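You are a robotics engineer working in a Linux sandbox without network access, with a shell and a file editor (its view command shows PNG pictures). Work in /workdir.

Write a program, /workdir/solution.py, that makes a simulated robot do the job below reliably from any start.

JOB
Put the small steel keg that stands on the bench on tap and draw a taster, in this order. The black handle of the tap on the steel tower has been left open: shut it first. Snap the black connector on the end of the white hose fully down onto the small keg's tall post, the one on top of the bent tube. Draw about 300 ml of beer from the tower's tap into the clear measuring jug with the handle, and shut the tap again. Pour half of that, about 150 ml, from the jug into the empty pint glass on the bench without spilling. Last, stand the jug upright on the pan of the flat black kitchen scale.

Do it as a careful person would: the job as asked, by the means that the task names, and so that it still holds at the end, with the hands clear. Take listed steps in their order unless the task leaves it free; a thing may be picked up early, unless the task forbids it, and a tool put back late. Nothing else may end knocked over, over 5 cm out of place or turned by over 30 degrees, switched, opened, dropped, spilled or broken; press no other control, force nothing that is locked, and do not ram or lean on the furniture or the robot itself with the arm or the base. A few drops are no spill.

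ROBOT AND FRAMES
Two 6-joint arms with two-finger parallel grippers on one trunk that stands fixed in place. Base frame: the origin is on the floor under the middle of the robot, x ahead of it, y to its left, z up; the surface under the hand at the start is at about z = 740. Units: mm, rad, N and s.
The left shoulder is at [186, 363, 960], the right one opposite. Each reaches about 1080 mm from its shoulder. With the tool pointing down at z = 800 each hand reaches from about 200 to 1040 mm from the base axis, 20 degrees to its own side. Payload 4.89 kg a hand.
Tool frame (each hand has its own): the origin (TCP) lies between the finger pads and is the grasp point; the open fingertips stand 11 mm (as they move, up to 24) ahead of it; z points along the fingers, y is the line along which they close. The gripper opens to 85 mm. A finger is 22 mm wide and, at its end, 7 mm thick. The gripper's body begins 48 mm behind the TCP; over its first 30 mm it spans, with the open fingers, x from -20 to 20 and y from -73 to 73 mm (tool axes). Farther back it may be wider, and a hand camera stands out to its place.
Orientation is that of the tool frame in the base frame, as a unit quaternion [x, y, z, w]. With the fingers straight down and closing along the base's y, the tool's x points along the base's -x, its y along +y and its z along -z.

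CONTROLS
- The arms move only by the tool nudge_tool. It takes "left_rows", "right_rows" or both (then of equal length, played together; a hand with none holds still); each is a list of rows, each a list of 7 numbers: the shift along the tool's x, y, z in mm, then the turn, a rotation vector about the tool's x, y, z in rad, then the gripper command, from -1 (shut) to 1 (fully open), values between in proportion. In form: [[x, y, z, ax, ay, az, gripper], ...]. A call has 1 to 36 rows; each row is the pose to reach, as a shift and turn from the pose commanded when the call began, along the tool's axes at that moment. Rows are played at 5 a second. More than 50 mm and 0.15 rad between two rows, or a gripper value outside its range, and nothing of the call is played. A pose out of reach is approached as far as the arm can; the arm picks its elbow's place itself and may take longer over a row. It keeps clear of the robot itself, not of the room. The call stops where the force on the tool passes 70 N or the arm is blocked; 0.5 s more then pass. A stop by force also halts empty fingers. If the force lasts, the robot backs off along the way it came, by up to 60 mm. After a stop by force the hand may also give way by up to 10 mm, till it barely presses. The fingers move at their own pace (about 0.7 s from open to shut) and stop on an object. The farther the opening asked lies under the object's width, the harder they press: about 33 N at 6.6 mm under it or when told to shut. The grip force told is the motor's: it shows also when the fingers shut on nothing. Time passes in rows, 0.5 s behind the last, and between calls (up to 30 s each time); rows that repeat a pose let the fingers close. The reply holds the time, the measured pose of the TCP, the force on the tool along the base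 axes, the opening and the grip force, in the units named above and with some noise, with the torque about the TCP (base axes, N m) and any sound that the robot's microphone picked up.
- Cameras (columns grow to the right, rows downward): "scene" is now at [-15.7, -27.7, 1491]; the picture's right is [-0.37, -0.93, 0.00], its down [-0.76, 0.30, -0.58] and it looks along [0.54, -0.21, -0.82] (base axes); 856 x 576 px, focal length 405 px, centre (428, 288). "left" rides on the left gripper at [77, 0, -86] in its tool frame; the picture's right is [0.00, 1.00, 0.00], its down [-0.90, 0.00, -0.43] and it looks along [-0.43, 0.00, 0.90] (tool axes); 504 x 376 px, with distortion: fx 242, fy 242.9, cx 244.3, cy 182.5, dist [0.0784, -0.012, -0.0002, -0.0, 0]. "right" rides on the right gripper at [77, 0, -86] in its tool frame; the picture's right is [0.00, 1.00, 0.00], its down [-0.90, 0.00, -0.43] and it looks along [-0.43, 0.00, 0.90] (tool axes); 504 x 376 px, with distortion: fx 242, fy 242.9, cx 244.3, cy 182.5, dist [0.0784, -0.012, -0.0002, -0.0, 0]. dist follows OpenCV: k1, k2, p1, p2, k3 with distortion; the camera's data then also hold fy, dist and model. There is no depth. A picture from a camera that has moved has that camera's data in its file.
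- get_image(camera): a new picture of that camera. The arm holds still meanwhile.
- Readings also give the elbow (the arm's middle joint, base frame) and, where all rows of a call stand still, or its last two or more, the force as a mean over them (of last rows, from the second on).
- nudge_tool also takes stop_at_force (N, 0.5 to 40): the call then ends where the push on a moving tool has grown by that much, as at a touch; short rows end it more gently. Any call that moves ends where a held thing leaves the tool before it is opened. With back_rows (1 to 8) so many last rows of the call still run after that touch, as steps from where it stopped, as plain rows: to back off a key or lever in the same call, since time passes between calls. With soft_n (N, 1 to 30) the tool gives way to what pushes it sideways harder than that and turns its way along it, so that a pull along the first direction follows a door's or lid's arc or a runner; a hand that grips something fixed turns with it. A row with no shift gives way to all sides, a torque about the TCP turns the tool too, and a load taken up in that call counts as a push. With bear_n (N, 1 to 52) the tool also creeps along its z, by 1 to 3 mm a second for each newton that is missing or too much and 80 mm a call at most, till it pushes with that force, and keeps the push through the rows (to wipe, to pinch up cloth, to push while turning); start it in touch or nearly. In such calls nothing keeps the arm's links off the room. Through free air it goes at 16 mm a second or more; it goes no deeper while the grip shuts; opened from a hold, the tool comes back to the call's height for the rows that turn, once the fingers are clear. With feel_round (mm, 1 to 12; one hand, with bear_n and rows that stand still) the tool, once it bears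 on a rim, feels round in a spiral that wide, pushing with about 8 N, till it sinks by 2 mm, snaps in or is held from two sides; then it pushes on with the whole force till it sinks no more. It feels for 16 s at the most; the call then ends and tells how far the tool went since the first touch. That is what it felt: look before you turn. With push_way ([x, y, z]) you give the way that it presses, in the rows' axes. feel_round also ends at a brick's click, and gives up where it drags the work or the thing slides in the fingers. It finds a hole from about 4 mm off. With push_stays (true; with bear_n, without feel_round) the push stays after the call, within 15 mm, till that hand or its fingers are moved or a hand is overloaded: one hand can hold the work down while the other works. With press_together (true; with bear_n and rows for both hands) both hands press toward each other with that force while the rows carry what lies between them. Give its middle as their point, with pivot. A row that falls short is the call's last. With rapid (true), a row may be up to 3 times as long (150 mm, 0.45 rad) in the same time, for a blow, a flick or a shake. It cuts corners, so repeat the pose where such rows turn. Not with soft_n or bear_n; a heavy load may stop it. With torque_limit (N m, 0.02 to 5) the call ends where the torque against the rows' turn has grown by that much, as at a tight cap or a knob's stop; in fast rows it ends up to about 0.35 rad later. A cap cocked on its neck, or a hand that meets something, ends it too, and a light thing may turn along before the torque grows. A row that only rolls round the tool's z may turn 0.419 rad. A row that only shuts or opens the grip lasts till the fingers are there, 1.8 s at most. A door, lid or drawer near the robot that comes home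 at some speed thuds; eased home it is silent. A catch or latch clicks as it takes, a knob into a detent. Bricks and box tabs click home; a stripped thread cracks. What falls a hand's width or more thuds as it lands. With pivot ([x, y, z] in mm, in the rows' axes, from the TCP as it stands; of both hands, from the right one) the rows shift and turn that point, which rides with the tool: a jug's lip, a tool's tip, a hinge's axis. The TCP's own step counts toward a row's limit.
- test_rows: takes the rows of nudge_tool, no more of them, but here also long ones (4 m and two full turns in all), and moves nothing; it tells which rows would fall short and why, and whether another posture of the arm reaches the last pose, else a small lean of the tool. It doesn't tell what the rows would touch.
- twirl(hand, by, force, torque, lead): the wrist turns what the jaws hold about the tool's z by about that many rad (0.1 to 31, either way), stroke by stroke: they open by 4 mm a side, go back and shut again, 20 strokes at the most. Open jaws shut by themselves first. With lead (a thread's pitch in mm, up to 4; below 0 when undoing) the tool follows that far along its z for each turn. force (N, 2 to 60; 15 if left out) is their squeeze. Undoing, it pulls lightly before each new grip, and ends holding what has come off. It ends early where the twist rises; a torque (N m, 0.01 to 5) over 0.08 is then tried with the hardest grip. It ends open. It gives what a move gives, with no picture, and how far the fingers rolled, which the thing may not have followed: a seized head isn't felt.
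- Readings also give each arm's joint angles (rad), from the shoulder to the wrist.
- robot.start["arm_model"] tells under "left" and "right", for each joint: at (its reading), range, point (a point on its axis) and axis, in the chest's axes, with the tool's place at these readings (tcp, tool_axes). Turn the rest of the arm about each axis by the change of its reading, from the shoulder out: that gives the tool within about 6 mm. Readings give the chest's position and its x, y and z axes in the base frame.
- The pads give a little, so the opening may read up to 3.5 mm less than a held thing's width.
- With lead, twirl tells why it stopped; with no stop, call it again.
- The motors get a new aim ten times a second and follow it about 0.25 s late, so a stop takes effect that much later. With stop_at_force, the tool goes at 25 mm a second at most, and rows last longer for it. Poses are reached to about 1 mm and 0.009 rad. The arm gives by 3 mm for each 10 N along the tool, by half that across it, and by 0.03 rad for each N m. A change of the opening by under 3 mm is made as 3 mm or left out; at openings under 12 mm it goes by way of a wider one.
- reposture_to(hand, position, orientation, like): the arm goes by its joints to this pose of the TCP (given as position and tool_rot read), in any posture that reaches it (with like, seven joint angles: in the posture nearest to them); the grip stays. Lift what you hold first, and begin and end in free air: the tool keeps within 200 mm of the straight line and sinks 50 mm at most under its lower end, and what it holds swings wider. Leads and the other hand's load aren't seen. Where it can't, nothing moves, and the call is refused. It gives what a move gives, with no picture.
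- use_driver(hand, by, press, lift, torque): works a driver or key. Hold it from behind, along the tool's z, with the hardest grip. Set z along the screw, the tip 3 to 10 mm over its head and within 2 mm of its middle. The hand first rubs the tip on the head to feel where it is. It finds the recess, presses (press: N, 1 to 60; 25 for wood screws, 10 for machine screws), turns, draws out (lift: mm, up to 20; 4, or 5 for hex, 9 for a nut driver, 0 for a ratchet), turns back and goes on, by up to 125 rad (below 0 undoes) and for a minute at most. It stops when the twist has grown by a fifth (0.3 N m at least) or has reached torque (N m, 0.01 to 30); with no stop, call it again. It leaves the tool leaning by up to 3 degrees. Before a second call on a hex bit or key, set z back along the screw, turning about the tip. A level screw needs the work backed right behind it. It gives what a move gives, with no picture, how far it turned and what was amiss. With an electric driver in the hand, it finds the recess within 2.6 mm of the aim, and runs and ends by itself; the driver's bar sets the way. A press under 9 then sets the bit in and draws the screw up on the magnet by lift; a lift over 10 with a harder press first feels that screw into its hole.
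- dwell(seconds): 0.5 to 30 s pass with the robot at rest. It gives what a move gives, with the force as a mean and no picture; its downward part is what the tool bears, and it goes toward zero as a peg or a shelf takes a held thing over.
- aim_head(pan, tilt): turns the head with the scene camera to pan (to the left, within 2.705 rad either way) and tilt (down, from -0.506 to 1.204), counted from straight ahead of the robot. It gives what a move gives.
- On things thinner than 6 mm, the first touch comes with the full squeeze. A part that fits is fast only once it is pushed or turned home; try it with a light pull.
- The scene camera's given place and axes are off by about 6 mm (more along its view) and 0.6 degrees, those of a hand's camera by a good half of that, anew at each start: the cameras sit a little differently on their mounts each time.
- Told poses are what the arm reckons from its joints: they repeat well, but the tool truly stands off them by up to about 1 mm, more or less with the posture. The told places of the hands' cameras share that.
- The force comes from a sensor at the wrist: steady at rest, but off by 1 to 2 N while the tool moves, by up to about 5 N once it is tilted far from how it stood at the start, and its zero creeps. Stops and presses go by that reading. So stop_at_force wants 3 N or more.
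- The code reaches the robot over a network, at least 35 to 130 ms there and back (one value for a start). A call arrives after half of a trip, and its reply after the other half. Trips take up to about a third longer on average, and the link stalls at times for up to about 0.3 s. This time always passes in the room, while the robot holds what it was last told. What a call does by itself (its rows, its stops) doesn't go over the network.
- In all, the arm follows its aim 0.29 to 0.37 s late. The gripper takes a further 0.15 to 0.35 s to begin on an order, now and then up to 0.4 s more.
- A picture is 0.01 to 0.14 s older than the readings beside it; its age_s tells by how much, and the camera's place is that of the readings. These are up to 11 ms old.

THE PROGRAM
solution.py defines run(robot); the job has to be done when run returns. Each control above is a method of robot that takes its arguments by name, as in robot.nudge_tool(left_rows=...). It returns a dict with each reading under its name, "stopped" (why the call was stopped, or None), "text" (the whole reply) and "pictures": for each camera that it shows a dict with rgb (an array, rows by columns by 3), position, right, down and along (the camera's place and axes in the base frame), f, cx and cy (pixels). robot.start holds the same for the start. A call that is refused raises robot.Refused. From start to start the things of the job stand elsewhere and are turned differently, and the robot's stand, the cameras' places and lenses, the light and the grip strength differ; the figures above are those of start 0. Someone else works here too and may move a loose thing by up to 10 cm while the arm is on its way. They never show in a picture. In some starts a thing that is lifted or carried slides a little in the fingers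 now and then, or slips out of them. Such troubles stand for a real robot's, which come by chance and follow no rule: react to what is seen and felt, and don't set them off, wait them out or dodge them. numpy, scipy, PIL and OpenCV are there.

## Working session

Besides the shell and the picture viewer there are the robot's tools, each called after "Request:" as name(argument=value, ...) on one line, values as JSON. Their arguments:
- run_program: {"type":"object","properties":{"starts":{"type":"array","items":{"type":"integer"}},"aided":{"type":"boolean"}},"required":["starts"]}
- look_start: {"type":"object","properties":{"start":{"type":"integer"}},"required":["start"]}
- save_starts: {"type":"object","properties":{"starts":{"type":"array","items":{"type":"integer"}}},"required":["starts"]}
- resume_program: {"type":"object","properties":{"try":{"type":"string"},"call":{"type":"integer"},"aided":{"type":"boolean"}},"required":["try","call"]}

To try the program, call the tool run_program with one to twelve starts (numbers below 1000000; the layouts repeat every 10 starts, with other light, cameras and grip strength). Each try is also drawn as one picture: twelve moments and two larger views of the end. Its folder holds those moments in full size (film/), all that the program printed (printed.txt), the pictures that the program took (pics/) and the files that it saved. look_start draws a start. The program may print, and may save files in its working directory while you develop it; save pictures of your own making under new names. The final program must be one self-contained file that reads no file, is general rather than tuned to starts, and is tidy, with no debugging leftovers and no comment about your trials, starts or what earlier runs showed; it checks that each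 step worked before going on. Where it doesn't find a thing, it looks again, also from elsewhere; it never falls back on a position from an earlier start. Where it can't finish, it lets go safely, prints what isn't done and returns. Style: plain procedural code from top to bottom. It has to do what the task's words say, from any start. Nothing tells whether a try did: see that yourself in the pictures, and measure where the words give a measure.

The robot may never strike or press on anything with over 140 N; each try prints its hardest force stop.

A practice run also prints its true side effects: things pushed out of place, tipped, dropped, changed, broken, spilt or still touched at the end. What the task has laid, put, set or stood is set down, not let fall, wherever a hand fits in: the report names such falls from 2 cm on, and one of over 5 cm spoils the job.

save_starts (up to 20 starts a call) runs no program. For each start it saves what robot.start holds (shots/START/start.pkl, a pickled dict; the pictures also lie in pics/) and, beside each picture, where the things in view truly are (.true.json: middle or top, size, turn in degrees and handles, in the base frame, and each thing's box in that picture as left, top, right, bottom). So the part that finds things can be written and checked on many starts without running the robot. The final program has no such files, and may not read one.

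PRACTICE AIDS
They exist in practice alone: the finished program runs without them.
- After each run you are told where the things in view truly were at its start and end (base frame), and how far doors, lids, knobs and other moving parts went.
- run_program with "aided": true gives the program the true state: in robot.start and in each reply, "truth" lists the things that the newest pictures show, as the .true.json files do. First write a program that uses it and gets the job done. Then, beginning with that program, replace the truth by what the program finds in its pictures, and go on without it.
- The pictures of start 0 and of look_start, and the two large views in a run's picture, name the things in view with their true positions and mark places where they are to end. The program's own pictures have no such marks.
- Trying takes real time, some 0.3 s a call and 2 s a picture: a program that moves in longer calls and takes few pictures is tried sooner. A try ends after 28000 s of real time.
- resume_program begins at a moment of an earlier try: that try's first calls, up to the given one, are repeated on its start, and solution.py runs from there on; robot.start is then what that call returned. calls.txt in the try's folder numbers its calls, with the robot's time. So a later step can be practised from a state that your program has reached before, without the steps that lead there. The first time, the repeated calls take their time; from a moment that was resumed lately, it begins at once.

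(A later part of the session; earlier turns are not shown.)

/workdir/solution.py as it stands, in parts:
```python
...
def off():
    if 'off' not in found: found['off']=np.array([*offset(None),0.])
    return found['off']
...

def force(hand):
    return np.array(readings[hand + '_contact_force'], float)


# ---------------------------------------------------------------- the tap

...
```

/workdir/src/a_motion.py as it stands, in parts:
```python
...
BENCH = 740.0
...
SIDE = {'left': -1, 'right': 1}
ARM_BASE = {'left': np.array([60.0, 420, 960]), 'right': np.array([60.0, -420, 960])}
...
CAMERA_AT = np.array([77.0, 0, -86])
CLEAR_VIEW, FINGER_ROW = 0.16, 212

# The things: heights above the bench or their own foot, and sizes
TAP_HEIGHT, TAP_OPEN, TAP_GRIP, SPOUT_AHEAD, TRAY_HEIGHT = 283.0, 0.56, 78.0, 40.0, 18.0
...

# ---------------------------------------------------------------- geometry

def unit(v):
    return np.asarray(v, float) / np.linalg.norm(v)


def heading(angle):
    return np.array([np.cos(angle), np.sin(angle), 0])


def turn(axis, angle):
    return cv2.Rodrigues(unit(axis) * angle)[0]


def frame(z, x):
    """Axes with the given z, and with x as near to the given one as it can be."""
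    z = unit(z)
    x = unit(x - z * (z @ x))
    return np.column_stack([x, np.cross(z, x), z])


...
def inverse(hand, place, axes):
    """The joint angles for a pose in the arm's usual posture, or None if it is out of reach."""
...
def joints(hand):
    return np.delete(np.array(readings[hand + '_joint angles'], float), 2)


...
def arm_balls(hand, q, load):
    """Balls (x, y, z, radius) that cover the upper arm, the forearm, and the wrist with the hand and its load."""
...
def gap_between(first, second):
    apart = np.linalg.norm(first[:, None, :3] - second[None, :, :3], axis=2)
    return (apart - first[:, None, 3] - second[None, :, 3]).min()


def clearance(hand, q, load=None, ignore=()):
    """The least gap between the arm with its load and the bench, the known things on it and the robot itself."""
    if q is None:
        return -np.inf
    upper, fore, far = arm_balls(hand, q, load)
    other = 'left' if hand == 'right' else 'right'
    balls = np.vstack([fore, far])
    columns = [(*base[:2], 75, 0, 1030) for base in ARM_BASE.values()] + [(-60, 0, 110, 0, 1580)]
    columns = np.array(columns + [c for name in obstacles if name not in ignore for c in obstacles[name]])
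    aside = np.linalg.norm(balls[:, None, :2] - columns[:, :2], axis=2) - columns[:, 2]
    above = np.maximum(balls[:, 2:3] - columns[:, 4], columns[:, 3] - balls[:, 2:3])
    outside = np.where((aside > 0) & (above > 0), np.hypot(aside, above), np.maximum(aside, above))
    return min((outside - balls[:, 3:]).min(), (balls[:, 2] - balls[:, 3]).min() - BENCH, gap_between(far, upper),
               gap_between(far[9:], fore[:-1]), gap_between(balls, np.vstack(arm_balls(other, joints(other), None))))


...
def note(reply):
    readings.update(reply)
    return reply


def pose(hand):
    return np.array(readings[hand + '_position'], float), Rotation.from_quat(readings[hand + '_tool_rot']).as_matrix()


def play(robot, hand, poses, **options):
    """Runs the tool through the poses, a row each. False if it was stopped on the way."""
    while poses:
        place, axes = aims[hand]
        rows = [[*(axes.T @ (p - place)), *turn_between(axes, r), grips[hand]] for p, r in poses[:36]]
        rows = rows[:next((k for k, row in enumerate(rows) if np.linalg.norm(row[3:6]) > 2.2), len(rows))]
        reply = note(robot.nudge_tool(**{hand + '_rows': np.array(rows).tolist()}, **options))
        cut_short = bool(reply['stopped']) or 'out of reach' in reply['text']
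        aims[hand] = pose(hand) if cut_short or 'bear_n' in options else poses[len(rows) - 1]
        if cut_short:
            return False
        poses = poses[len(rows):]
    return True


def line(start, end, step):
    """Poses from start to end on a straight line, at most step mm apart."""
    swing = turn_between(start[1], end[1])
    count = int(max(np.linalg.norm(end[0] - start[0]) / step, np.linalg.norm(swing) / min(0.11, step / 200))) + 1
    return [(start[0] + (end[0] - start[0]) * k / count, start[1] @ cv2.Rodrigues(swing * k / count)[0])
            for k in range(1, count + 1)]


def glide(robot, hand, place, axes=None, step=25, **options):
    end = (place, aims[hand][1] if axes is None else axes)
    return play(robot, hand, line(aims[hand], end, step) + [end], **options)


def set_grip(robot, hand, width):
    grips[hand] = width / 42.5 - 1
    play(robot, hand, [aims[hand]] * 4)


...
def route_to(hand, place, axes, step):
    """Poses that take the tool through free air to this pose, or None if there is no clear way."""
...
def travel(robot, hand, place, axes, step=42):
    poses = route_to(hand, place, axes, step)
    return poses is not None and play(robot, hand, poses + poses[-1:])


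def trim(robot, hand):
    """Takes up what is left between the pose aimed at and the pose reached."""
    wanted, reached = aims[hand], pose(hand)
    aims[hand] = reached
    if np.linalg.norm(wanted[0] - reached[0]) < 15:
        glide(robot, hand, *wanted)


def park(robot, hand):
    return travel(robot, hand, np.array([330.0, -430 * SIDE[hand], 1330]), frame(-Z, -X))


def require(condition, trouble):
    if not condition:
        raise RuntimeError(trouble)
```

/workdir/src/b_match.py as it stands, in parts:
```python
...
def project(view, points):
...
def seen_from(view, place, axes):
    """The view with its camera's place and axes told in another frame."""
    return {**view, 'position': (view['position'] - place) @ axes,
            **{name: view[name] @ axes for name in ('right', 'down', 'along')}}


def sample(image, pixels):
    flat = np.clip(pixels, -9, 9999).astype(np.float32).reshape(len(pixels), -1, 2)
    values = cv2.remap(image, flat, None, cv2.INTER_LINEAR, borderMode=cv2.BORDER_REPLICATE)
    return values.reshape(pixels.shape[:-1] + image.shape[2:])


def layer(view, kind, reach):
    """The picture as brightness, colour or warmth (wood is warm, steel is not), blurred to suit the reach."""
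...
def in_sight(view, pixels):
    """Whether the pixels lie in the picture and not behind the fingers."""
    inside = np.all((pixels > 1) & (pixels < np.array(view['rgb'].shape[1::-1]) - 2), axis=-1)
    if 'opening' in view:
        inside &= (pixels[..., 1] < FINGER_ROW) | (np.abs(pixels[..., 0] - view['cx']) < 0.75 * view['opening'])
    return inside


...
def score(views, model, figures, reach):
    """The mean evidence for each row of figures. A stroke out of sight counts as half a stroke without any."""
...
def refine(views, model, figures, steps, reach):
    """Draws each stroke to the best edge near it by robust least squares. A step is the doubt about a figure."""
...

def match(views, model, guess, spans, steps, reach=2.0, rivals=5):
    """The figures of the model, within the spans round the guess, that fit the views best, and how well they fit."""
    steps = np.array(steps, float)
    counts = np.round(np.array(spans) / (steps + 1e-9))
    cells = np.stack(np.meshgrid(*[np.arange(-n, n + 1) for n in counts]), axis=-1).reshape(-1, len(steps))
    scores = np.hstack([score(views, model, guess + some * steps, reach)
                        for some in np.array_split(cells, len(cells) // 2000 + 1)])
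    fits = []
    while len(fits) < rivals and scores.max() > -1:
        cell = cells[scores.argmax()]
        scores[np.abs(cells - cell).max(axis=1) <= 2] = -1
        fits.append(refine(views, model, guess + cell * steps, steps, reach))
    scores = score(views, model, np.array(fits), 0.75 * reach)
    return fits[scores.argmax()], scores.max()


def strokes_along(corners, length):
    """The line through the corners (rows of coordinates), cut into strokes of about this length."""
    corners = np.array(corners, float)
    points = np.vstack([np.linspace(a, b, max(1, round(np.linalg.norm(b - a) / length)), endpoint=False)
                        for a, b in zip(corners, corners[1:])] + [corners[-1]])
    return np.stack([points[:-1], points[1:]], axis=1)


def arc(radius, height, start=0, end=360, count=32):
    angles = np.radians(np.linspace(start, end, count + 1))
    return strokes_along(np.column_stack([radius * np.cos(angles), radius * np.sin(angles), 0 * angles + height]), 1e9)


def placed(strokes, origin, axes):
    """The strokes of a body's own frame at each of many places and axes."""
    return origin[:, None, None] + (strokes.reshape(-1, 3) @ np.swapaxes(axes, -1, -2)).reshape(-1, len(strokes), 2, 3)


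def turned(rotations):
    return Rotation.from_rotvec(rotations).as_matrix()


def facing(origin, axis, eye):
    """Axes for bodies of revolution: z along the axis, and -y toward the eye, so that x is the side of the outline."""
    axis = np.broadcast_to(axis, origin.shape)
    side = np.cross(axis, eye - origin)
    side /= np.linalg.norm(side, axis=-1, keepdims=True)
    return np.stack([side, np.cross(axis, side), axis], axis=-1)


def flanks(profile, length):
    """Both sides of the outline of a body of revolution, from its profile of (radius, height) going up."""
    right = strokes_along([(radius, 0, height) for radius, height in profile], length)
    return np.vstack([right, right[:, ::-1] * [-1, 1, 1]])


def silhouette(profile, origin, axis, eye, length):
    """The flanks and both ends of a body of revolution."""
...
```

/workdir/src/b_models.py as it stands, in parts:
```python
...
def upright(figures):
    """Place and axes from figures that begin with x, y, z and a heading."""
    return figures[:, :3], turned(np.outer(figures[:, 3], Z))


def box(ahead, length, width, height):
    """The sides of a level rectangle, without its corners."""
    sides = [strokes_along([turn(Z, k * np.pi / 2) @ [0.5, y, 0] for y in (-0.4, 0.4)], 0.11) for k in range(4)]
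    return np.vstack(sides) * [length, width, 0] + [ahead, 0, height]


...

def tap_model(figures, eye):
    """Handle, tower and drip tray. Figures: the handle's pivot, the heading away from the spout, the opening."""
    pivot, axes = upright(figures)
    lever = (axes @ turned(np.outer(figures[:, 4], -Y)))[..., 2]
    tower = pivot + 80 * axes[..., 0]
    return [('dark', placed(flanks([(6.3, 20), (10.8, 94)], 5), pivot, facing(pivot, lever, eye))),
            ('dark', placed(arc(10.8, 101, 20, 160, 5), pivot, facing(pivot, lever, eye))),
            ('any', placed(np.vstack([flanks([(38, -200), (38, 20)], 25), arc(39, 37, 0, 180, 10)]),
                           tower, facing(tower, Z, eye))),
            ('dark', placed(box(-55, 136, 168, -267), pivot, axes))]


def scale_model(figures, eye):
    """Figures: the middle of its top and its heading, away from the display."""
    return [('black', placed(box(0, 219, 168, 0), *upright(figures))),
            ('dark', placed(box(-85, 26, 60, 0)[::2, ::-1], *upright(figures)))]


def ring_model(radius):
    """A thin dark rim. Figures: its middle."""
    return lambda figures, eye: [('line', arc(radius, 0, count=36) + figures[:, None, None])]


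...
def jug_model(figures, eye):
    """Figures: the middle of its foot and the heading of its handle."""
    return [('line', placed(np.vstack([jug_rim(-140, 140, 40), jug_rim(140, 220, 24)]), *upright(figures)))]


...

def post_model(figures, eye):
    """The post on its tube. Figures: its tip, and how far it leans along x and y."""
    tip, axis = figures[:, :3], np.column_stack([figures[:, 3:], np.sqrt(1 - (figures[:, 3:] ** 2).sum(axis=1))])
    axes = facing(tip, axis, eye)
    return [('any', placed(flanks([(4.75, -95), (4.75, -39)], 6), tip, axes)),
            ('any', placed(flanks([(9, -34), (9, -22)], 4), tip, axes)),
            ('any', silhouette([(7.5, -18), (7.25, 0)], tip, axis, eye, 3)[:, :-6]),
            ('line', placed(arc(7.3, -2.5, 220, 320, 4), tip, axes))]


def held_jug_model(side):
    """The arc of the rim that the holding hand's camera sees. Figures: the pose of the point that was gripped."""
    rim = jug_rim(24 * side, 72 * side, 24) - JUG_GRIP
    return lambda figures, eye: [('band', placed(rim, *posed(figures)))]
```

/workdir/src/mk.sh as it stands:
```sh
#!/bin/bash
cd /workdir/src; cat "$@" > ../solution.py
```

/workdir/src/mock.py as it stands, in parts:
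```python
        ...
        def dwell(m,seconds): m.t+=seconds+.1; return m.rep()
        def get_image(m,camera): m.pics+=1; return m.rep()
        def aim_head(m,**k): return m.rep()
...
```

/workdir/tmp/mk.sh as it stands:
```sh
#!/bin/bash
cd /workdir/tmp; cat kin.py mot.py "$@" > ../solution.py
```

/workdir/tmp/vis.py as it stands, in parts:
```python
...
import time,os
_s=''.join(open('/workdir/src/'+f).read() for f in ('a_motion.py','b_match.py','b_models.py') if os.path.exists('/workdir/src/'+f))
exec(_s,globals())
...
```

View /workdir/tmp/v.png

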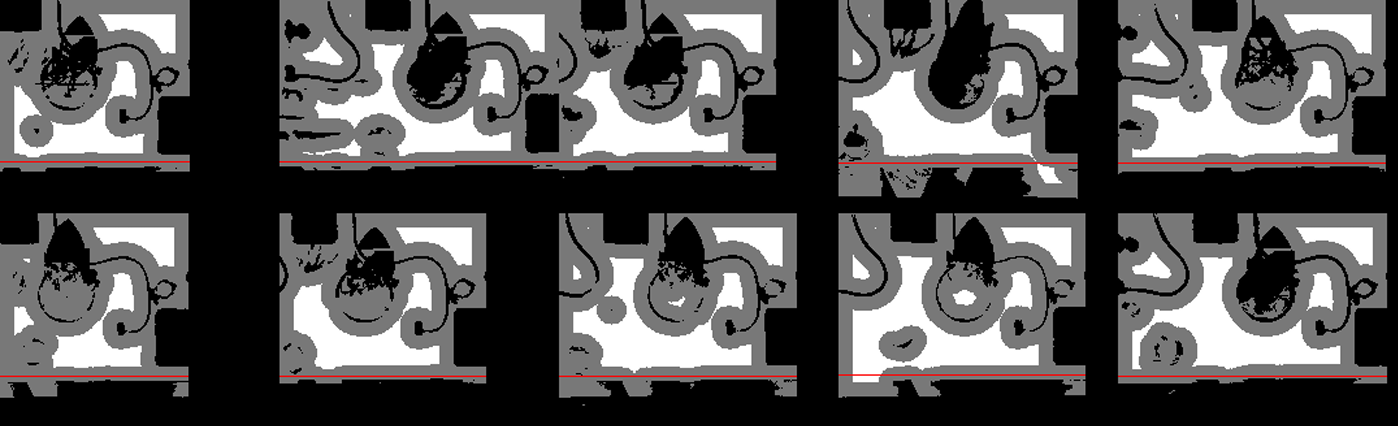

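```bash
cd /workdir/src; mkdir -p old; cp *.py old/; cat > c_find.py <<'E'
# ---------------------------------------------------------------- looking

def snapshot(robot, camera):
    view = robot.get_image(camera=camera)['pictures'][camera]
    view = {name: np.array(value) for name, value in view.items() if name in VIEW_DATA}
    return {**view, 'opening': readings[camera + '_width']} if camera in SIDE else view


def picture(robot, camera):
    """A picture at rest. A hand camera's place is corrected by what its view of the fingers has shown."""
    note(robot.dwell(seconds=0.5))
    view = snapshot(robot, camera)
    if camera in mounts:
        view['position'] = view['position'] - pose(camera)[1] @ mounts[camera]['error']
    return view


def held_view(robot, hand):
    """A picture in the tool's frame, for what the fingers hold."""
    view = snapshot(robot, hand)
    view.pop('opening')
    return {**view, **mounts[hand]}


def calibrate(hand, views, poses):
    """Finds how far the hand's camera sits from its told place, from the open fingers in several pictures."""
    views = [seen_from(view, *tool) for view, tool in zip(views, poses)]
    mount = {name: np.mean([view[name] for view in views], axis=0) for name in ('position', 'right', 'down', 'along')}
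    bare = [{**view, **mount} for view in views]
    for view in bare:
        view.pop('opening')
    error, fit = match(bare, fingers_model, np.zeros(3), [12, 10.5, 16.5], [1.5] * 3)
    log('calibrate', hand, error, fit)
    mounts[hand] = {**mount, 'position': mount['position'] - error, 'error': error}


def wide_views(robot, hand, shift=0):
    """Pictures of the hand's half of the bench from high above it."""
    set_grip(robot, hand, 85)
    views, poses = [], []
    for ahead, aside, height, lean in LOOKOUTS:
        place = np.array([ahead + shift, -SIDE[hand] * (aside - shift), height], float)
        if travel(robot, hand, place, turn(Y, -lean) @ frame(-Z, -X)):
            views.append(picture(robot, hand))
            poses.append(pose(hand))
            keep('survey', views[-1])
    require(views and park(robot, hand), 'the %s arm cannot look over the bench' % hand)
    if hand not in mounts:
        calibrate(hand, views, poses)
        for view, (_, axes) in zip(views, poses):
            view['position'] = view['position'] - axes @ mounts[hand]['error']
    return views


def look_at(robot, hand, target, distance, azimuths, elevation):
    """A picture of the target from the first of these directions where the hand has room, in a list; or an empty list."""
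    for azimuth in azimuths:
        sight = np.cos(elevation) * heading(azimuth) - np.sin(elevation) * Z
        for roll in (0, 0.8, -0.8, 1.6, -1.6, np.pi):
            axes = frame(sight, -heading(azimuth) - Z) @ turn(Z, roll) @ turn(Y, CLEAR_VIEW)
            place = target - distance * sight - axes @ CAMERA_AT
            if clearance(hand, inverse(hand, place, axes), loads.get(hand)) > 30 and travel(robot, hand, place, axes):
                return [picture(robot, hand)]
    return []


def look_down(robot, hand, target, distance, elevation=1.45):
    ahead = np.arctan2(*(target - ARM_BASE[hand])[1::-1])
    views = look_at(robot, hand, target, distance, ahead + np.array([0, 0.6, -0.6, 1.3, -1.3, 3.1]), elevation)
    return views or look_at(robot, hand, target, distance, ahead + np.array([0, 0.6, -0.6]), elevation - 0.45)


# ---------------------------------------------------------------- what is known to be in the way

def mark_keg(foot):
    found['keg'] = foot
    obstacles['keg'] = [(*foot[:2], KEG_RADIUS + 9, 0, foot[2] + KEG_HEIGHT + 28)]
    obstacles['post'] = [(*foot[:2], 70, 0, foot[2] + POST_HEIGHT + 10)]


def mark_post(figures):
    tip, axis = figures[:3], np.array([*figures[3:], np.sqrt(1 - figures[3:] @ figures[3:])])
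    found['post'] = tip, axis
    obstacles['post'] = [(*found['keg'][:2], 60, 0, tip[2] - 95), (*tip[:2], 22, 0, tip[2])]


def mark_tap(pivot, angle):
    axes = turn(Z, angle)
    found['tap'] = pivot, axes

    def column(ahead, aside, radius, bottom, top):
        return (*(pivot + axes @ [ahead, aside, 0])[:2], radius, pivot[2] + bottom, pivot[2] + top)

    obstacles['tap'] = [column(80, 0, 42, -300, 38), column(15, 0, 22, -45, 15), column(0, 0, 14, 0, 104)]
    obstacles['open handle'] = [column(-25, 0, 30, 20, 100)]
    obstacles['spout'] = [column(-SPOUT_AHEAD + 8, 0, 16, -80, -10)]
    obstacles['gas supply'] = [column(45, 270, 75, -300, 260), column(0, 215, 45, -300, 110),
                               column(-50, 185, 40, -300, -60)]


def mark_jug(foot, angle):
    found['jug'] = foot, angle
    obstacles['jug'] = [(*foot[:2], JUG_RADIUS + 8, 0, foot[2] + JUG_HEIGHT),
                        (*(foot + 85 * heading(angle))[:2], 20, 0, foot[2] + JUG_HEIGHT - 12)]


def mark_glass(rim):
    found['glass'] = rim
    obstacles['glass'] = [(*rim[:2], GLASS_RADIUS + 4, 0, rim[2])]


# ---------------------------------------------------------------- finding the things

def search(views, thing):
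    """The likeliest places of a thing anywhere on the bench, as figures with their fit."""
    model, height, turns, spans, steps, reach = {
        'keg': (keg_model, 0, [], [], [12, 12, 0], 3),
        'tap': (tap_model, TAP_HEIGHT, [0, TAP_OPEN], [0.7, 0], [12, 12, 0, 0.35, 0], 2.5),
        'jug': (ring_model(JUG_RADIUS), JUG_HEIGHT - 1.5, [], [], [6, 6, 0], 2),
        'glass': (ring_model(GLASS_RADIUS), GLASS_HEIGHT, [], [], [6, 6, 0], 2),
        'scale': (scale_model, PAN_HEIGHT, [0], [3.1], [24, 24, 0, 0.26], 4),
        'plug': (lump_model, PLUG_RADIUS, [0], [1.57], [7, 7, 0, 0.52], 2)}[thing]
    eyes = np.array([view['position'][1] for view in views])
    guess = np.array([600, (eyes.min() + eyes.max()) / 2, BENCH + height, *turns])
    return matches(views, model, guess, [420, np.ptp(eyes) / 2 + 330, 0, *spans], steps, reach, 8)


def survey(robot):
    """Finds the things of the job, roughly, and the bare places between them."""
    views, best = [], {}
    least = {'keg': 0.14, 'tap': 0.2, 'jug': 0.06, 'glass': 0.06, 'scale': 0.2}
    for shift in (0, 70, -50):
        views += wide_views(robot, 'left', shift) + wide_views(robot, 'right', shift)
        best.update({thing: search(views, thing)[0] for thing in least if thing not in best or best[thing][1] < least[thing]})
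        log('survey', best)
        missing = [thing for thing in least if best[thing][1] < least[thing]]
        if not missing:
            break
    require('keg' not in missing and 'tap' not in missing, 'the keg or the tap is not to be seen')
    mark_keg(best['keg'][0])
    mark_tap(best['tap'][0][:3], best['tap'][0][3])
    mark_glass(best['glass'][0])
    found['jug'] = np.array([*best['jug'][0][:2], BENCH]), 0.0
    obstacles['jug'] = [(*found['jug'][0][:2], 105, 0, BENCH + JUG_HEIGHT)]
    found['scale'], found['views'] = best['scale'][0], views
    found['spots'] = bare_spots(views, [best[thing][0][:2] for thing in best] + [found['scale'][:2] - [60, 0]])


def bare_spots(views, places):
    """Points, in the area that these places span, round which the pictures show nothing but the bench's wood."""
    low, high = np.min(places, axis=0) - 60, np.max(places, axis=0) + 60
    grid = np.dstack(np.broadcast_arrays(*np.ogrid[low[0]:high[0]:5, low[1]:high[1]:5], BENCH))
    votes = 0
    for view in views:
        pixels = project(view, grid)
        seen, colour = in_sight(view, pixels), sample(layer(view, 'any', 1.5), pixels)
        if seen.sum() > 300:
            usual = np.percentile(colour[seen], 60, axis=0)
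            wood = np.all(colour[..., :2] > usual[:2] / 2, axis=2) & (np.abs(colour[..., 2] - usual[2]) < 0.25)
            votes = votes + seen * (wood - 0.4)
    bare = cv2.erode(np.uint8(votes > 0), cv2.getStructuringElement(cv2.MORPH_ELLIPSE, (23, 23)), borderValue=0)
    return grid[::4, ::4][bare[::4, ::4] > 0]


def close_looks(robot, hand, thing, place, distance, elevation=1.45):
    """Pictures of where a thing was last seen and then, for as long as they are asked for, of where else it may be."""
    for far in (distance, 1.5 * distance):
        for view in look_down(robot, hand, place, far, elevation):
            yield view, place
    for shift in (70, -50):
        for figures, _ in search(wide_views(robot, hand, shift), thing)[:3]:
            for view in look_down(robot, hand, figures[:3], distance, elevation):
                yield view, figures[:3]
    raise RuntimeError('the %s is not to be found' % thing)


def find_jug(robot, hand):
    foot = found['jug'][0]
    slant = 1.45 if foot[2] < BENCH + 5 else 1.25
    for view, near in close_looks(robot, hand, 'jug', foot + (JUG_HEIGHT - 1.5) * Z, 260, slant):
        keep('jug', view)
        rim, _ = match([view], ring_model(JUG_RADIUS), near, [120, 120, 0], [3, 3, 0], 2.5)
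        figures, fit = match([view], jug_model, [*(rim - (JUG_HEIGHT - 1.5) * Z), 0], [3, 3, 0, np.pi], [1.5, 1.5, 0, 0.08])
        log('jug', figures, fit)
        if fit > 0.25:
            mark_jug(figures[:3], figures[3])
            if np.linalg.norm(rim - near) < 40:
                return
            return find_jug(robot, hand)


def jug_is_there(robot, hand):
    """From just above the jug: whether it stands where it was thought to. Corrects its place."""
    foot, angle = found['jug']
    view = picture(robot, hand)
    keep('jugnear', view)
    figures, fit = match([view], near_jug_model, [*foot, angle], [20, 20, 0, 0], [1.5, 1.5, 0, 0], 3.5)
    log('jugnear', figures, fit)
    if fit < 0.25 or np.linalg.norm(figures[:3] - foot) > 15:
        return False
    mark_jug(figures[:3], angle)
    return True


def jug_in_hand(robot, hand):
    """The tool's pose in the frame of the jug that it holds, or None if the jug has gone."""
    if readings[hand + '_width'] < 35:
        return None
    grip, axes = fresh_hold(found['side'])
    view = held_view(robot, hand)
    keep('jughand', view)
    figures, fit = match([seen_from(view, 0 * Z, axes.T)], held_jug_model(found['side']), [1.5, 0, -15, 0, -0.03, 0],
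                         [0, 0, 27, 0, 0.06, 0], [0.3, 0.3, 1, 0, 0.02, 0], 3.5)
    log('held', figures, fit)
    if fit < 0.3:
        return found['hold']
    sag = turn(Y, (figures[4] - JUG_SAG) / 2)
    return grip - sag.T @ figures[:3], sag.T @ axes


def find_glass(robot):
    for view, near in close_looks(robot, 'left', 'glass', found['glass'], 250):
        keep('glass', view)
        rim, fit = match([view], ring_model(GLASS_RADIUS), near, [120, 120, 0], [3, 3, 0], 2.5)
        log('glass', rim, fit)
        if fit > 0.35:
            mark_glass(rim)
            if np.linalg.norm(rim - near) < 40:
                return
            return find_glass(robot)


def sighting(view, radius, near, span):
    """Where the head's camera shows a rim of this radius, and how well."""
    return match([view], ring_model(radius), near, [span, span, 0], [2.5, 2.5, 0], 1.3)


def has_moved(robot, radius, before, may_be_hidden):
    """Whether a rim that the head's camera showed before now shows elsewhere or, unless it may be hidden, not at all."""
    view = picture(robot, 'scene')
    keep('watch', view)
    here, (place, fit) = sighting(view, radius, before[0], 5)[1], sighting(view, radius, before[0], 120)
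    log('watch', before, here, place, fit)
    elsewhere = fit > max(0.15, here + 0.05) and np.linalg.norm(place - before[0]) > 10
    return before[1] > 0.1 and (elsewhere or (here < 0.25 * before[1] and not may_be_hidden))


def find_scale(robot):
    for view, near in close_looks(robot, 'right', 'scale', found['scale'][:3], 380):
        keep('scale', view)
        figures, fit = match([view], scale_model, [*near, 0], [120, 120, 0, np.pi], [8, 8, 0, 0.08], 4)
        log('scale', figures, fit)
        if fit > 0.45:
            found['scale'] = figures
            return


def scale_is_there(robot):
    """From above the scale: whether it lies where it was thought to."""
    view = picture(robot, 'right')
    keep('scalenear', view)
    figures, fit = match([view], scale_model, found['scale'], [110, 110, 0, 0.5], [4, 4, 0, 0.05], 4)
    log('scalenear', figures, fit)
    return fit > 0.3 and np.linalg.norm(figures[:2] - found['scale'][:2]) < 15


def pan_centre():
    return found['scale'][:3] + PAN_AHEAD * heading(found['scale'][3])


def tap_yaw():
    return np.arctan2(found['tap'][1][1, 0], found['tap'][1][0, 0])


def find_tap(robot):
    """Finds the tap exactly, from two sides. Returns how far it is open."""
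    for distance in (270, 340):
        pivot, yaw = found['tap'][0], tap_yaw()
        views = [view for azimuths in ([0.25, 0.1, 0.4], [-0.6, -0.4, -0.8]) for view in
                 look_at(robot, 'left', pivot - 20 * heading(yaw) - 10 * Z, distance, yaw + np.array(azimuths), 0.75)]
        if len(views) == 2:
            keep('tap', views[0]); keep('tap', views[1])
            figures, fit = match(views, tap_model, [*pivot, yaw, 0.28], [12, 12, 0, 0.1, 0.28], [3, 3, 0, 0.05, 0.07])
            log('tap', figures, fit)
            if fit > 0.3:
                mark_tap(figures[:3], figures[3])
                return figures[4]
    raise RuntimeError('the tap handle is not to be seen')


def tap_angle(robot):
    pivot, yaw = found['tap'][0], tap_yaw()
    for azimuths in ([-0.6, -0.4], [-0.8, -0.9], [0.5, 0.3]):
        for view in look_at(robot, 'left', pivot + 40 * Z, 250, yaw + np.array(azimuths), 0.75):
            keep('tapangle', view)
            figures, fit = match([view], handle_model, [*pivot, yaw, 0.28], [0, 0, 0, 0, 0.4], [0.7, 0.7, 0.3, 0, 0.04])
            log('tapangle', figures, fit)
            if fit > 0.35:
                return figures[4]
    raise RuntimeError('the tap handle is not to be seen')


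def insert_axes():
    """Tool axes at the post: x along it, and z the way that leaves elbow and wrist farthest from stretched."""
    tip, axis = found['post']

    def ease(axes):
        q = inverse('right', tip + 60 * axis, axes)
        return -1 if q is None else min(q[2], 1.5 * q[4])

    return max((frame(np.cross(np.cross(axis, heading(a)), axis), axis) for a in np.radians(np.arange(100, 180, 5))),
               key=ease)


def post_figures():
    tip, axis = found['post']
    return np.array([*tip, *axis[:2]])


def find_post(robot):
    """Finds the post from two sides, and then again from close by, with the hand as it will bring the connector."""
    set_grip(robot, 'right', 85)
    for attempt in range(3):
        if attempt:
            mark_keg(search(wide_views(robot, 'right', 40 * attempt), 'keg')[0][0])
        far = [view for azimuth in (1.6, 2.2) for view in look_at(
            robot, 'right', found['keg'] + (POST_HEIGHT - 30) * Z, 240, azimuth + np.array([0, -0.15, 0.15, -0.3]), 0.35)]
        if len(far) < 2:
            continue
        keep('postfar', far[0]); keep('postfar', far[1])
        figures, _ = match(far, lambda figures, eye: post_model(post_on_keg(figures), eye), [*found['keg'], 0],
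                           [12, 12, 6, np.pi], [4, 4, 3, 0.12])
        figures, fit = match(far, post_model, post_on_keg(figures[None])[0], [2, 2, 6, 0, 0], [2, 2, 2, 0.03, 0.03])
        log('postfar', figures, fit)
        if fit < 0.6:
            continue
        mark_post(figures)
        axes, near = insert_axes(), []
        for shift in ([0, -50, -70], [0, 45, -70], [10, 0, -45]):
            if glide(robot, 'right', figures[:3] + axes @ shift) if near else travel(robot, 'right', figures[:3] + axes @ shift, axes):
                near.append(picture(robot, 'right'))
                keep('post', near[-1])
        glide(robot, 'right', aims['right'][0] - 50 * axes[:, 2])
        if len(near) == 3:
            figures, fit = match(near, post_model, figures, [6, 6, 6, 0, 0], [1.5, 1.5, 1.5, 0.005, 0.005])
            log('post', figures, fit)
            if fit > 0.5:
                mark_post(figures)
                return
    raise RuntimeError('the tall post is not to be seen')


def lying_plug(view, near, span):
    """The connector on the bench, with its barb to either side, and how well it fits."""
    return max((match([view], plug_model, [*near[:2], BENCH + PLUG_RADIUS, 0, 0, roll], [span, span, 0, np.pi, 0, 0],
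                      [5, 5, 0, 0.26, 0, 0], 2.5) for roll in (0, np.pi)), key=lambda pair: pair[1])


def find_plug(robot):
    if 'plug' not in found:
        views = [view for view in found['views'] if view['position'][1] < 0]
        places = [figures[:3] for figures, _ in search(views, 'plug')]
        found['plug'] = next((p for p in places if np.linalg.norm(p - found['scale'][:3]) > 130), places[0])
        log('plug places', places)
    for view, near in close_looks(robot, 'right', 'plug', found['plug'][:3], 240):
        keep('plug', view)
        figures, fit = lying_plug(view, near, 120)
        log('plug', figures, fit)
        if fit > 0.45:
            found['plug'] = figures
            return


def plug_is_there(robot):
    """From just above the connector: whether it lies where it was thought to. Corrects its place."""
    view = picture(robot, 'right')
    keep('plugnear', view)
    figures, fit = match([view], plug_model, found['plug'], [12, 12, 0, 0.3, 0, 0], [2, 2, 0, 0.1, 0, 0])
    log('plugnear', figures, fit)
    if fit < 0.4 or np.linalg.norm(figures[:2] - found['plug'][:2]) > 10:
        return False
    found['plug'] = figures
    return True


def plug_in_hand(robot):
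    """The connector's collar and axes in the tool's frame, as figures, or None if it is not held as it should be."""
    if not 17 < readings['right_width'] < 30:
        return None
    view = held_view(robot, 'right')
    keep('plughand', view)
    figures, fit = match([view], plug_model, found['grip'], [10, 0, 10, 0, 0.45, 0], [2, 0.3, 2, 0.02, 0.09, 0])
    log('plughand', figures, fit)
    return figures if fit > 0.25 else None


def plug_depth(robot):
    """How far down the post the connector is seen to be, or None if it is not seen there."""
    (tip, axis), view = found['post'], picture(robot, 'right')
    keep('seated', view)
    view = seen_from(view, tip, aims['right'][1])
    figures, fit = match([view], plug_model, [0, 0, 0, 0, 0, found['grip'][5]], [24, 2, 0, 0, 0, 0.6], [1.5, 2, 0.2, 0.02, 0, 0.3])
    log('seated', figures, fit)
    return COLLAR - figures[0] if fit > 0.25 else None


E
cat > d_steps.py <<'E'
# ---------------------------------------------------------------- the tap

def tap_pose(angle):
    pivot, axes = found['tap']
    lever = axes @ turn(-Y, angle)
    return pivot + TAP_GRIP * lever[:, 2], lever @ frame([np.cos(1.0), 0, -np.sin(1.0)], -Z)


def tap_swing(start, end):
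    return [tap_pose(angle) for angle in np.linspace(start, end, 7)[1:]]


def take_tap(robot, angle):
    """Grips the handle, and corrects the tap's place by the sideways force that the grip brings."""
    place, axes = tap_pose(angle)
    grips['left'] = 0.3
    require(travel(robot, 'left', place - 75 * axes[:, 2], axes), 'there is no way to the tap')
    trim(robot, 'left')
    require(glide(robot, 'left', place, stop_at_force=12), 'the hand met something before the tap handle')
    free = force('left')
    set_grip(robot, 'left', 0)
    require(12 < readings['left_width'] < 28, 'the fingers missed the tap handle')
    shift = np.clip((force('left') - free) @ axes[:, 1] / 6.7, -5, 5) * axes[:, 1]
    log('tap shift', shift, readings['left_width'])
    found['tap'] = found['tap'][0] + shift, found['tap'][1]


def let_go(robot, hand):
    """Opens the fingers and draws the hand straight back."""
    set_grip(robot, hand, 55)
    place, axes = aims[hand]
    glide(robot, hand, place - 75 * axes[:, 2])


def shut_tap(robot, angle):
    for _ in range(4):
        if angle < 0.06:
            obstacles.pop('open handle', None)
            return
        take_tap(robot, angle)
        play(robot, 'left', tap_swing(angle, TAP_SHUT) + [tap_pose(TAP_SHUT)])
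        show('left', 'shut')
        let_go(robot, 'left')
        angle = tap_angle(robot)
    raise RuntimeError('the tap does not shut')


def run_tap(robot, millilitres):
    """With the handle in the fingers: opens the tap, and shuts it when so much has run."""
    seconds, wide = millilitres / FLOW, TAP_OPEN - 0.03
    opened = play(robot, 'left', tap_swing(0, wide))
    wait = max(0, round((seconds - TAP_LAG) * 5)) if opened else 0
    t = readings['time_s']
    play(robot, 'left', [aims['left']] * wait + tap_swing(wide, TAP_SHUT))
    log('flow time', readings['time_s'] - t)
    let_go(robot, 'left')
    shut_tap(robot, tap_angle(robot))


# ---------------------------------------------------------------- the connector

def plug_pose(height, aside=(0, 0)):
    """The tool's pose that holds the connector's mouth this far above the post's tip."""
    (tip, axis), collar, pitch = found['post'], found['grip'][:3], found['grip'][4]
    axes = insert_axes()
    target = tip + (height + COLLAR) * axis + axes[:, 1:] @ aside
    axes = axes @ turn(Y, -pitch)
    return target - axes @ collar, axes


def plug_grip_pose():
    figures = found['plug']
    return figures[:3] + 3 * heading(figures[3]) + 14 * Z, frame(-Z, heading(figures[3]))


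def take_plug(robot):
    """Picks the connector off the bench by its collar, with the camera toward its top. False if that failed."""
    grips['right'] = 0.1
    find_plug(robot)
    place, axes = plug_grip_pose()
    require(travel(robot, 'right', place + 55 * Z, axes), 'there is no way to the connector')
    trim(robot, 'right')
    if not plug_is_there(robot):
        return False
    place, axes = plug_grip_pose()
    glide(robot, 'right', place + 25 * Z, axes)
    if glide(robot, 'right', place + 2 * Z, step=8, stop_at_force=10):
        glide(robot, 'right', place - 10 * Z, step=1, stop_at_force=4)
    show('right', 'touch')
    if pose('right')[0][2] > place[2] + 6:
        return False
    glide(robot, 'right', pose('right')[0] + 3 * Z, axes)
    set_grip(robot, 'right', 0)
    collar = axes.T @ (found['plug'][:3] - pose('right')[0])
    found['grip'] = np.array([collar[0], 0, collar[2], 0, 0, np.pi - found['plug'][5]])
    log('grip', found['grip'])
    loads['right'] = PLUG_BALLS
    return glide(robot, 'right', aims['right'][0] + 35 * Z) and plug_is_held(robot)


def plug_is_held(robot):
    """Looks how the connector sits in the fingers now. False if it has gone or has slid too far to be pushed on."""
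    figures = plug_in_hand(robot)
    if figures is None:
        return False
    found['grip'] = figures
    return -14 < figures[0] < 16 and figures[2] < 21 and abs(figures[4]) < 0.5


def low_beside_keg():
    """The tool's pose with the connector upright, low over the place where it lay."""
    away = unit((found['plug'][:3] - found['keg']) * [1, 1, 0])
    return found['keg'] + max(240, (found['plug'][:3] - found['keg']) @ away) * away + 170 * Z, insert_axes()


def bring_plug(robot):
    """Stands the connector up while it is still low over the bench, then lifts it over the post."""
    return (travel(robot, 'right', *low_beside_keg()) and plug_is_held(robot)
            and travel(robot, 'right', *plug_pose(45)) and plug_is_held(robot))


def post_is_there(robot):
    view = picture(robot, 'right')
    keep('postheld', view)
    view.pop('opening')
    figures, fit = match([view], tip_model, post_figures(), [4, 4, 0, 0, 0], [1, 1, 0.3, 0, 0])
    log('postheld', figures, fit)
    return fit > 0.35


def seat_plug(robot):
    """Feels for the post with the connector's mouth and pushes it home. True once the snap is heard."""
    axis = found['post'][1]

    def depth():
        return (plug_pose(0)[0] - pose('right')[0]) @ axis

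    if not post_is_there(robot):
        return False
    for aside in ((0, 0), (0, 0), (0, 3.5), (0, -3.5), (3, 0), (-3, 0)):
        glide(robot, 'right', *plug_pose(25, aside))
        glide(robot, 'right', *plug_pose(4, aside), step=8)
        trim(robot, 'right')
        way = (aims['right'][1].T @ -axis).tolist()
        play(robot, 'right', [aims['right']] * 10, bear_n=10, feel_round=3, push_way=way)
        show('right', 'feel'); log('depth', depth())
        for push in (24, 30):
            if 'snap' not in readings['text'] and depth() > 4 and readings['right_width'] > 17:
                play(robot, 'right', [aims['right']] * 20, bear_n=push, push_way=way)
                show('right', 'push'); log('depth', depth())
        if 'snap' in readings['text']:
            return True
        glide(robot, 'right', aims['right'][0] + 45 * axis, step=8)
        if not plug_is_held(robot):
            return False
    return False


def put_plug_back(robot):
    """Lays the connector, if it is still in the fingers, where it was taken from, and frees the hand."""
    if 'right' in loads and readings['right_width'] > 17:
        place, axes = plug_grip_pose()
        if aims['right'][0][2] > place[2] + 100:
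            travel(robot, 'right', *low_beside_keg())
        if travel(robot, 'right', place + 45 * Z, axes):
            glide(robot, 'right', place - 5 * Z, step=4, stop_at_force=5)
    loads.pop('right', None)
    let_go(robot, 'right')


def connect_keg(robot):
    for _ in range(5):
        if 'post' not in found:
            find_post(robot)
            require(park(robot, 'right'), 'the right arm cannot get out of the way')
        if take_plug(robot) and bring_plug(robot):
            if seat_plug(robot):
                break
            put_plug_back(robot)
            found.pop('post')
        else:
            put_plug_back(robot)
        show('right', 'AGAIN')
    else:
        raise RuntimeError('the connector does not go onto the post')
    (tip, axis), across = found['post'], aims['right'][1][:, 1]
    loads.pop('right')
    let_go(robot, 'right')
    hose = tip + 80 * across * np.cos(found['grip'][5])
    obstacles['post'][1:] = [(*(tip + 20 * axis)[:2], 25, 0, tip[2] + 45), (*hose[:2], 55, 0, tip[2] + 30)]
    depth = plug_depth(robot)
    log('seated depth', depth)
    require(depth is not None and depth > PLUG_DEPTH - 8, 'the connector does not sit on the post')
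    park(robot, 'right')


# ---------------------------------------------------------------- handling the jug

def fresh_hold(side):
    """The tool's pose in the jug's frame: one finger inside the rim, the other outside the handle."""
    return JUG_GRIP, frame(-Z, side * Y)


def hold_pose(foot, axes, hold):
    return foot + axes @ hold[0], axes @ hold[1]


def standing(foot, angle):
    return foot, turn(Z, angle)


def jug_load(hold):
    return np.column_stack([(JUG_BALLS[:, :3] - hold[0]) @ hold[1], JUG_BALLS[:, 3]])


def room_for(hand, jug_poses, hold, ignore=()):
    """The least gap while the hand holds the jug at these poses in turn."""
    path = [inverse(hand, *hold_pose(foot, axes, hold)) for foot, axes in jug_poses]
    if any(q is None for q in path) or (len(path) > 1 and np.abs(np.diff(path, axis=0)).max() > 0.5):
        return -np.inf
    return min(clearance(hand, q, jug_load(hold), ('jug', *ignore)) for q in path)


def over_jug(foot, angle, side):
    return hold_pose(*standing(foot + 80 * Z + 25 * heading(angle), angle), fresh_hold(side))


def room_to_grip(hand, foot, angle, side):
    return min(clearance(hand, inverse(hand, *tool), None, ['jug'])
               for tool in (over_jug(foot, angle, side), hold_pose(*standing(foot, angle), fresh_hold(side))))


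def weight_borne(robot, hand):
    return -note(robot.dwell(seconds=1.0))[hand + '_mean force'][2]


def take_jug(robot, hand, onward=lambda hold: 40):
    """Grips the jug from the side with most room, here and onward, and lifts it. False if it is not held well."""
    grips[hand] = 0.75
    find_jug(robot, hand)
    foot, angle = found['jug']
    here = {side: room_to_grip(hand, foot, angle, side) for side in (1, -1)}
    log('here', here, 'onward', [onward(fresh_hold(side)) for side in (1, -1)])
    sides = sorted(here, key=lambda side: -min(2 * here[side], onward(fresh_hold(side))) - 0.01 * here[side])
    found['side'] = next((side for side in sides if here[side] > 0 and travel(robot, hand, *over_jug(foot, angle, side))), 0)
    require(found['side'], 'there is no way to the jug')
    trim(robot, hand)
    if not jug_is_there(robot, hand):
        return False
    found['hold'] = fresh_hold(found['side'])
    place, axes = hold_pose(*standing(*found['jug']), found['hold'])
    glide(robot, hand, place + 60 * Z, axes)
    empty = weight_borne(robot, hand)
    if glide(robot, hand, place, step=15, stop_at_force=8):
        set_grip(robot, hand, 0)
    if not 42 < readings[hand + '_width'] < 56:
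        show(hand, 'MISSED')
        set_grip(robot, hand, 75)
        glide(robot, hand, place + 80 * Z)
        return False
    obstacles.pop('jug')
    loads[hand] = jug_load(found['hold'])
    if not carry(robot, hand, line(aims[hand], (place + 24 * Z, axes), 10)):
        return False
    found['contents'] = (weight_borne(robot, hand) - empty) / 0.00981 - JUG_GRAMS
    log('contents', found['contents'])
    return True


def carry(robot, hand, poses):
    """Moves the jug in short legs with a look at it after each. False once it has slid too far or has gone."""
    if poses is None:
        return False
    for leg in np.array_split(np.arange(len(poses)), -(-len(poses) // 12)):
        went = play(robot, hand, [poses[k] for k in leg])
        hold = jug_in_hand(robot, hand)
        if not went: show(hand, 'CARRYSTOP')
        if hold is None:
            return False
        found['hold'], loads[hand] = hold, jug_load(hold)
        if not went or hold[0][2] - JUG_GRIP[2] > 9:
            return False
    return True


def lower_jug(robot, hand, foot, angle):
    """Sets the jug down from just above this place, by touch, and takes the hand off it. False if nothing bears it."""
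    place, axes = hold_pose(*standing(foot, angle), found['hold'])
    if glide(robot, hand, place + 8 * Z, axes, step=5, stop_at_force=7):
        if glide(robot, hand, place - 20 * Z, step=2, stop_at_force=7) and readings[hand + '_width'] > 35:
            show(hand, 'NO TOUCH')
            glide(robot, hand, place + 40 * Z)
            return False
    show(hand, 'set')
    set_grip(robot, hand, 72)
    loads.pop(hand)
    glide(robot, hand, aims[hand][0] + 60 * Z)
    mark_jug(foot, angle)
    return True


def free_spots(hand, near, taker):
    """Places and headings on bare bench where the hand can stand the jug and the taker can grip it, nearest first."""
    spots = found['spots']
    now = aims[hand][1] @ found['hold'][1].T @ X
    for foot in spots[np.argsort(np.linalg.norm(spots - near, axis=1))]:
        for swing in (0, 0.5, -0.5, 1, -1, 1.6, -1.6, 2.3, -2.3):
            angle = np.arctan2(now[1], now[0]) + swing
            if (room_for(hand, [standing(foot + 50 * Z, angle)], found['hold']) > 30
                    and max(room_to_grip(taker, foot, angle, side) for side in (1, -1)) > 30):
                yield foot, angle
                break


def rest_jug(robot, hand, near=None, taker=None):
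    """Frees the hand: stands the jug on the nearest free place or, if it has gone from the fingers, draws back."""
    if hand not in loads:
        return
    for foot, angle in free_spots(hand, aims[hand][0] if near is None else near, taker or hand):
        if readings[hand + '_width'] < 35:
            break
        if travel(robot, hand, *hold_pose(*standing(foot + 40 * Z, angle), found['hold']), step=35):
            found['hold'] = jug_in_hand(robot, hand) or found['hold']
            if readings[hand + '_width'] > 35 and lower_jug(robot, hand, foot, angle):
                log('rested', foot, round(np.degrees(angle)))
                return
    require(readings[hand + '_width'] < 35, 'there is no free place for the jug')
    show(hand, 'GONE')
    loads.pop(hand)
    below = aims[hand][0] - aims[hand][1] @ found['hold'][1].T @ JUG_GRIP
    mark_jug(np.array([*below[:2], BENCH]), found['jug'][1])
    glide(robot, hand, aims[hand][0] + 80 * Z)


# ---------------------------------------------------------------- drawing and pouring

def under_tap(angle, out):
    """The jug's foot with the spout over its far half, or drawn out from there by its handle."""
    pivot, axes = found['tap']
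    return (pivot - SPOUT_AHEAD * axes[:, 0]) * [1, 1, 0] + (22 + out) * heading(angle) + (BENCH + TRAY_HEIGHT) * Z


def tray_heading():
    """The heading of the jug's handle that leaves most room to push the jug under the spout and to take it out."""
    def room(angle):
        way = [standing(under_tap(angle, out) + 60 * Z, angle) for out in (0, 50, 100)]
        return min(room_for('left', way, found['hold'], ['spout', 'tap']), room_for('left', way[2:], found['hold']))

    return max(tap_yaw() + np.radians(np.arange(100, 230, 10)), key=room)


def jug_to_tray(robot):
    for _ in range(8):
        if take_jug(robot, 'left'):
            angle = tray_heading()
            log('tray heading', np.degrees(angle))

            def at(out, rise):
                return hold_pose(*standing(under_tap(angle, out) + rise * Z, angle), found['hold'])

            if (carry(robot, 'left', route_to('left', *at(100, 45), 35))
                    and carry(robot, 'left', line(aims['left'], at(75, 22), 25) + line(at(75, 22), at(0, 22), 20))
                    and lower_jug(robot, 'left', under_tap(angle, 0), angle)):
                glide(robot, 'left', *over_jug(*found['jug'], found['side']))
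                if jug_is_there(robot, 'left'):
                    return
        rest_jug(robot, 'left')
    raise RuntimeError('the jug does not stand under the tap')


def draw_beer(robot):
    jug_to_tray(robot)
    for doubt in (True, False):
        foot, angle = found['jug']
        before = sighting(picture(robot, 'scene'), JUG_RADIUS, foot + JUG_HEIGHT * Z, 35)
        take_tap(robot, 0)
        if not (doubt and has_moved(robot, JUG_RADIUS, before, True)):
            break
        let_go(robot, 'left')
        find_jug(robot, 'left')
        if np.linalg.norm(found['jug'][0] - foot) > 12:
            jug_to_tray(robot)
    run_tap(robot, TASTER)


def pour_pose(angle, tilt):
    """The jug's pose, its handle along angle, tilted by so many degrees with its lip at the glass."""
    axes = turn(Z, angle) @ turn(Y, -np.radians(tilt))
    back = np.interp(tilt, [0, 20, 40, 52, 62, 90], [-10, 10, 20, 14, 12, 10])
    rise = np.interp(tilt, [0, 20, 40, 52, 62, 90], [196, 131, 63, 37, 29, 25])
    return found['glass'] + back * heading(angle) + rise * Z - axes @ [-JUG_LIP, 0, JUG_HEIGHT], axes


def tilted(angle, tilts):
    return [hold_pose(*pour_pose(angle, tilt), found['hold']) for tilt in tilts]


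def leave_tray(robot):
    (foot, angle), (place, axes) = found['jug'], aims['left']
    return foot[2] < BENCH + 5 or carry(robot, 'left', line((place, axes), (place + 95 * heading(angle), axes), 20))


def pour_heading(hold):
    """The room for the pour, and the heading of the jug's handle that gives it."""
    rooms = {angle: room_for('left', [pour_pose(angle, tilt) for tilt in range(0, 80, 7)], hold, ['glass'])
             for angle in np.radians(np.arange(0, 360, 10))}
    angle = max(rooms, key=lambda a: min(rooms[a], 50) + 3 * np.cos(a - found['jug'][1]))
    return rooms[angle], angle


def pour(robot, angle, glass_has_moved):
    """Tilts the jug over the glass until only half of the taster can stay in it. False if that was broken off."""
    tilt, done = 0, False
    for goal in (0, 25, 50, 56, 60, 63, 66, HALF_TILT):
        tilts = np.linspace(tilt, goal, 6)[1:]
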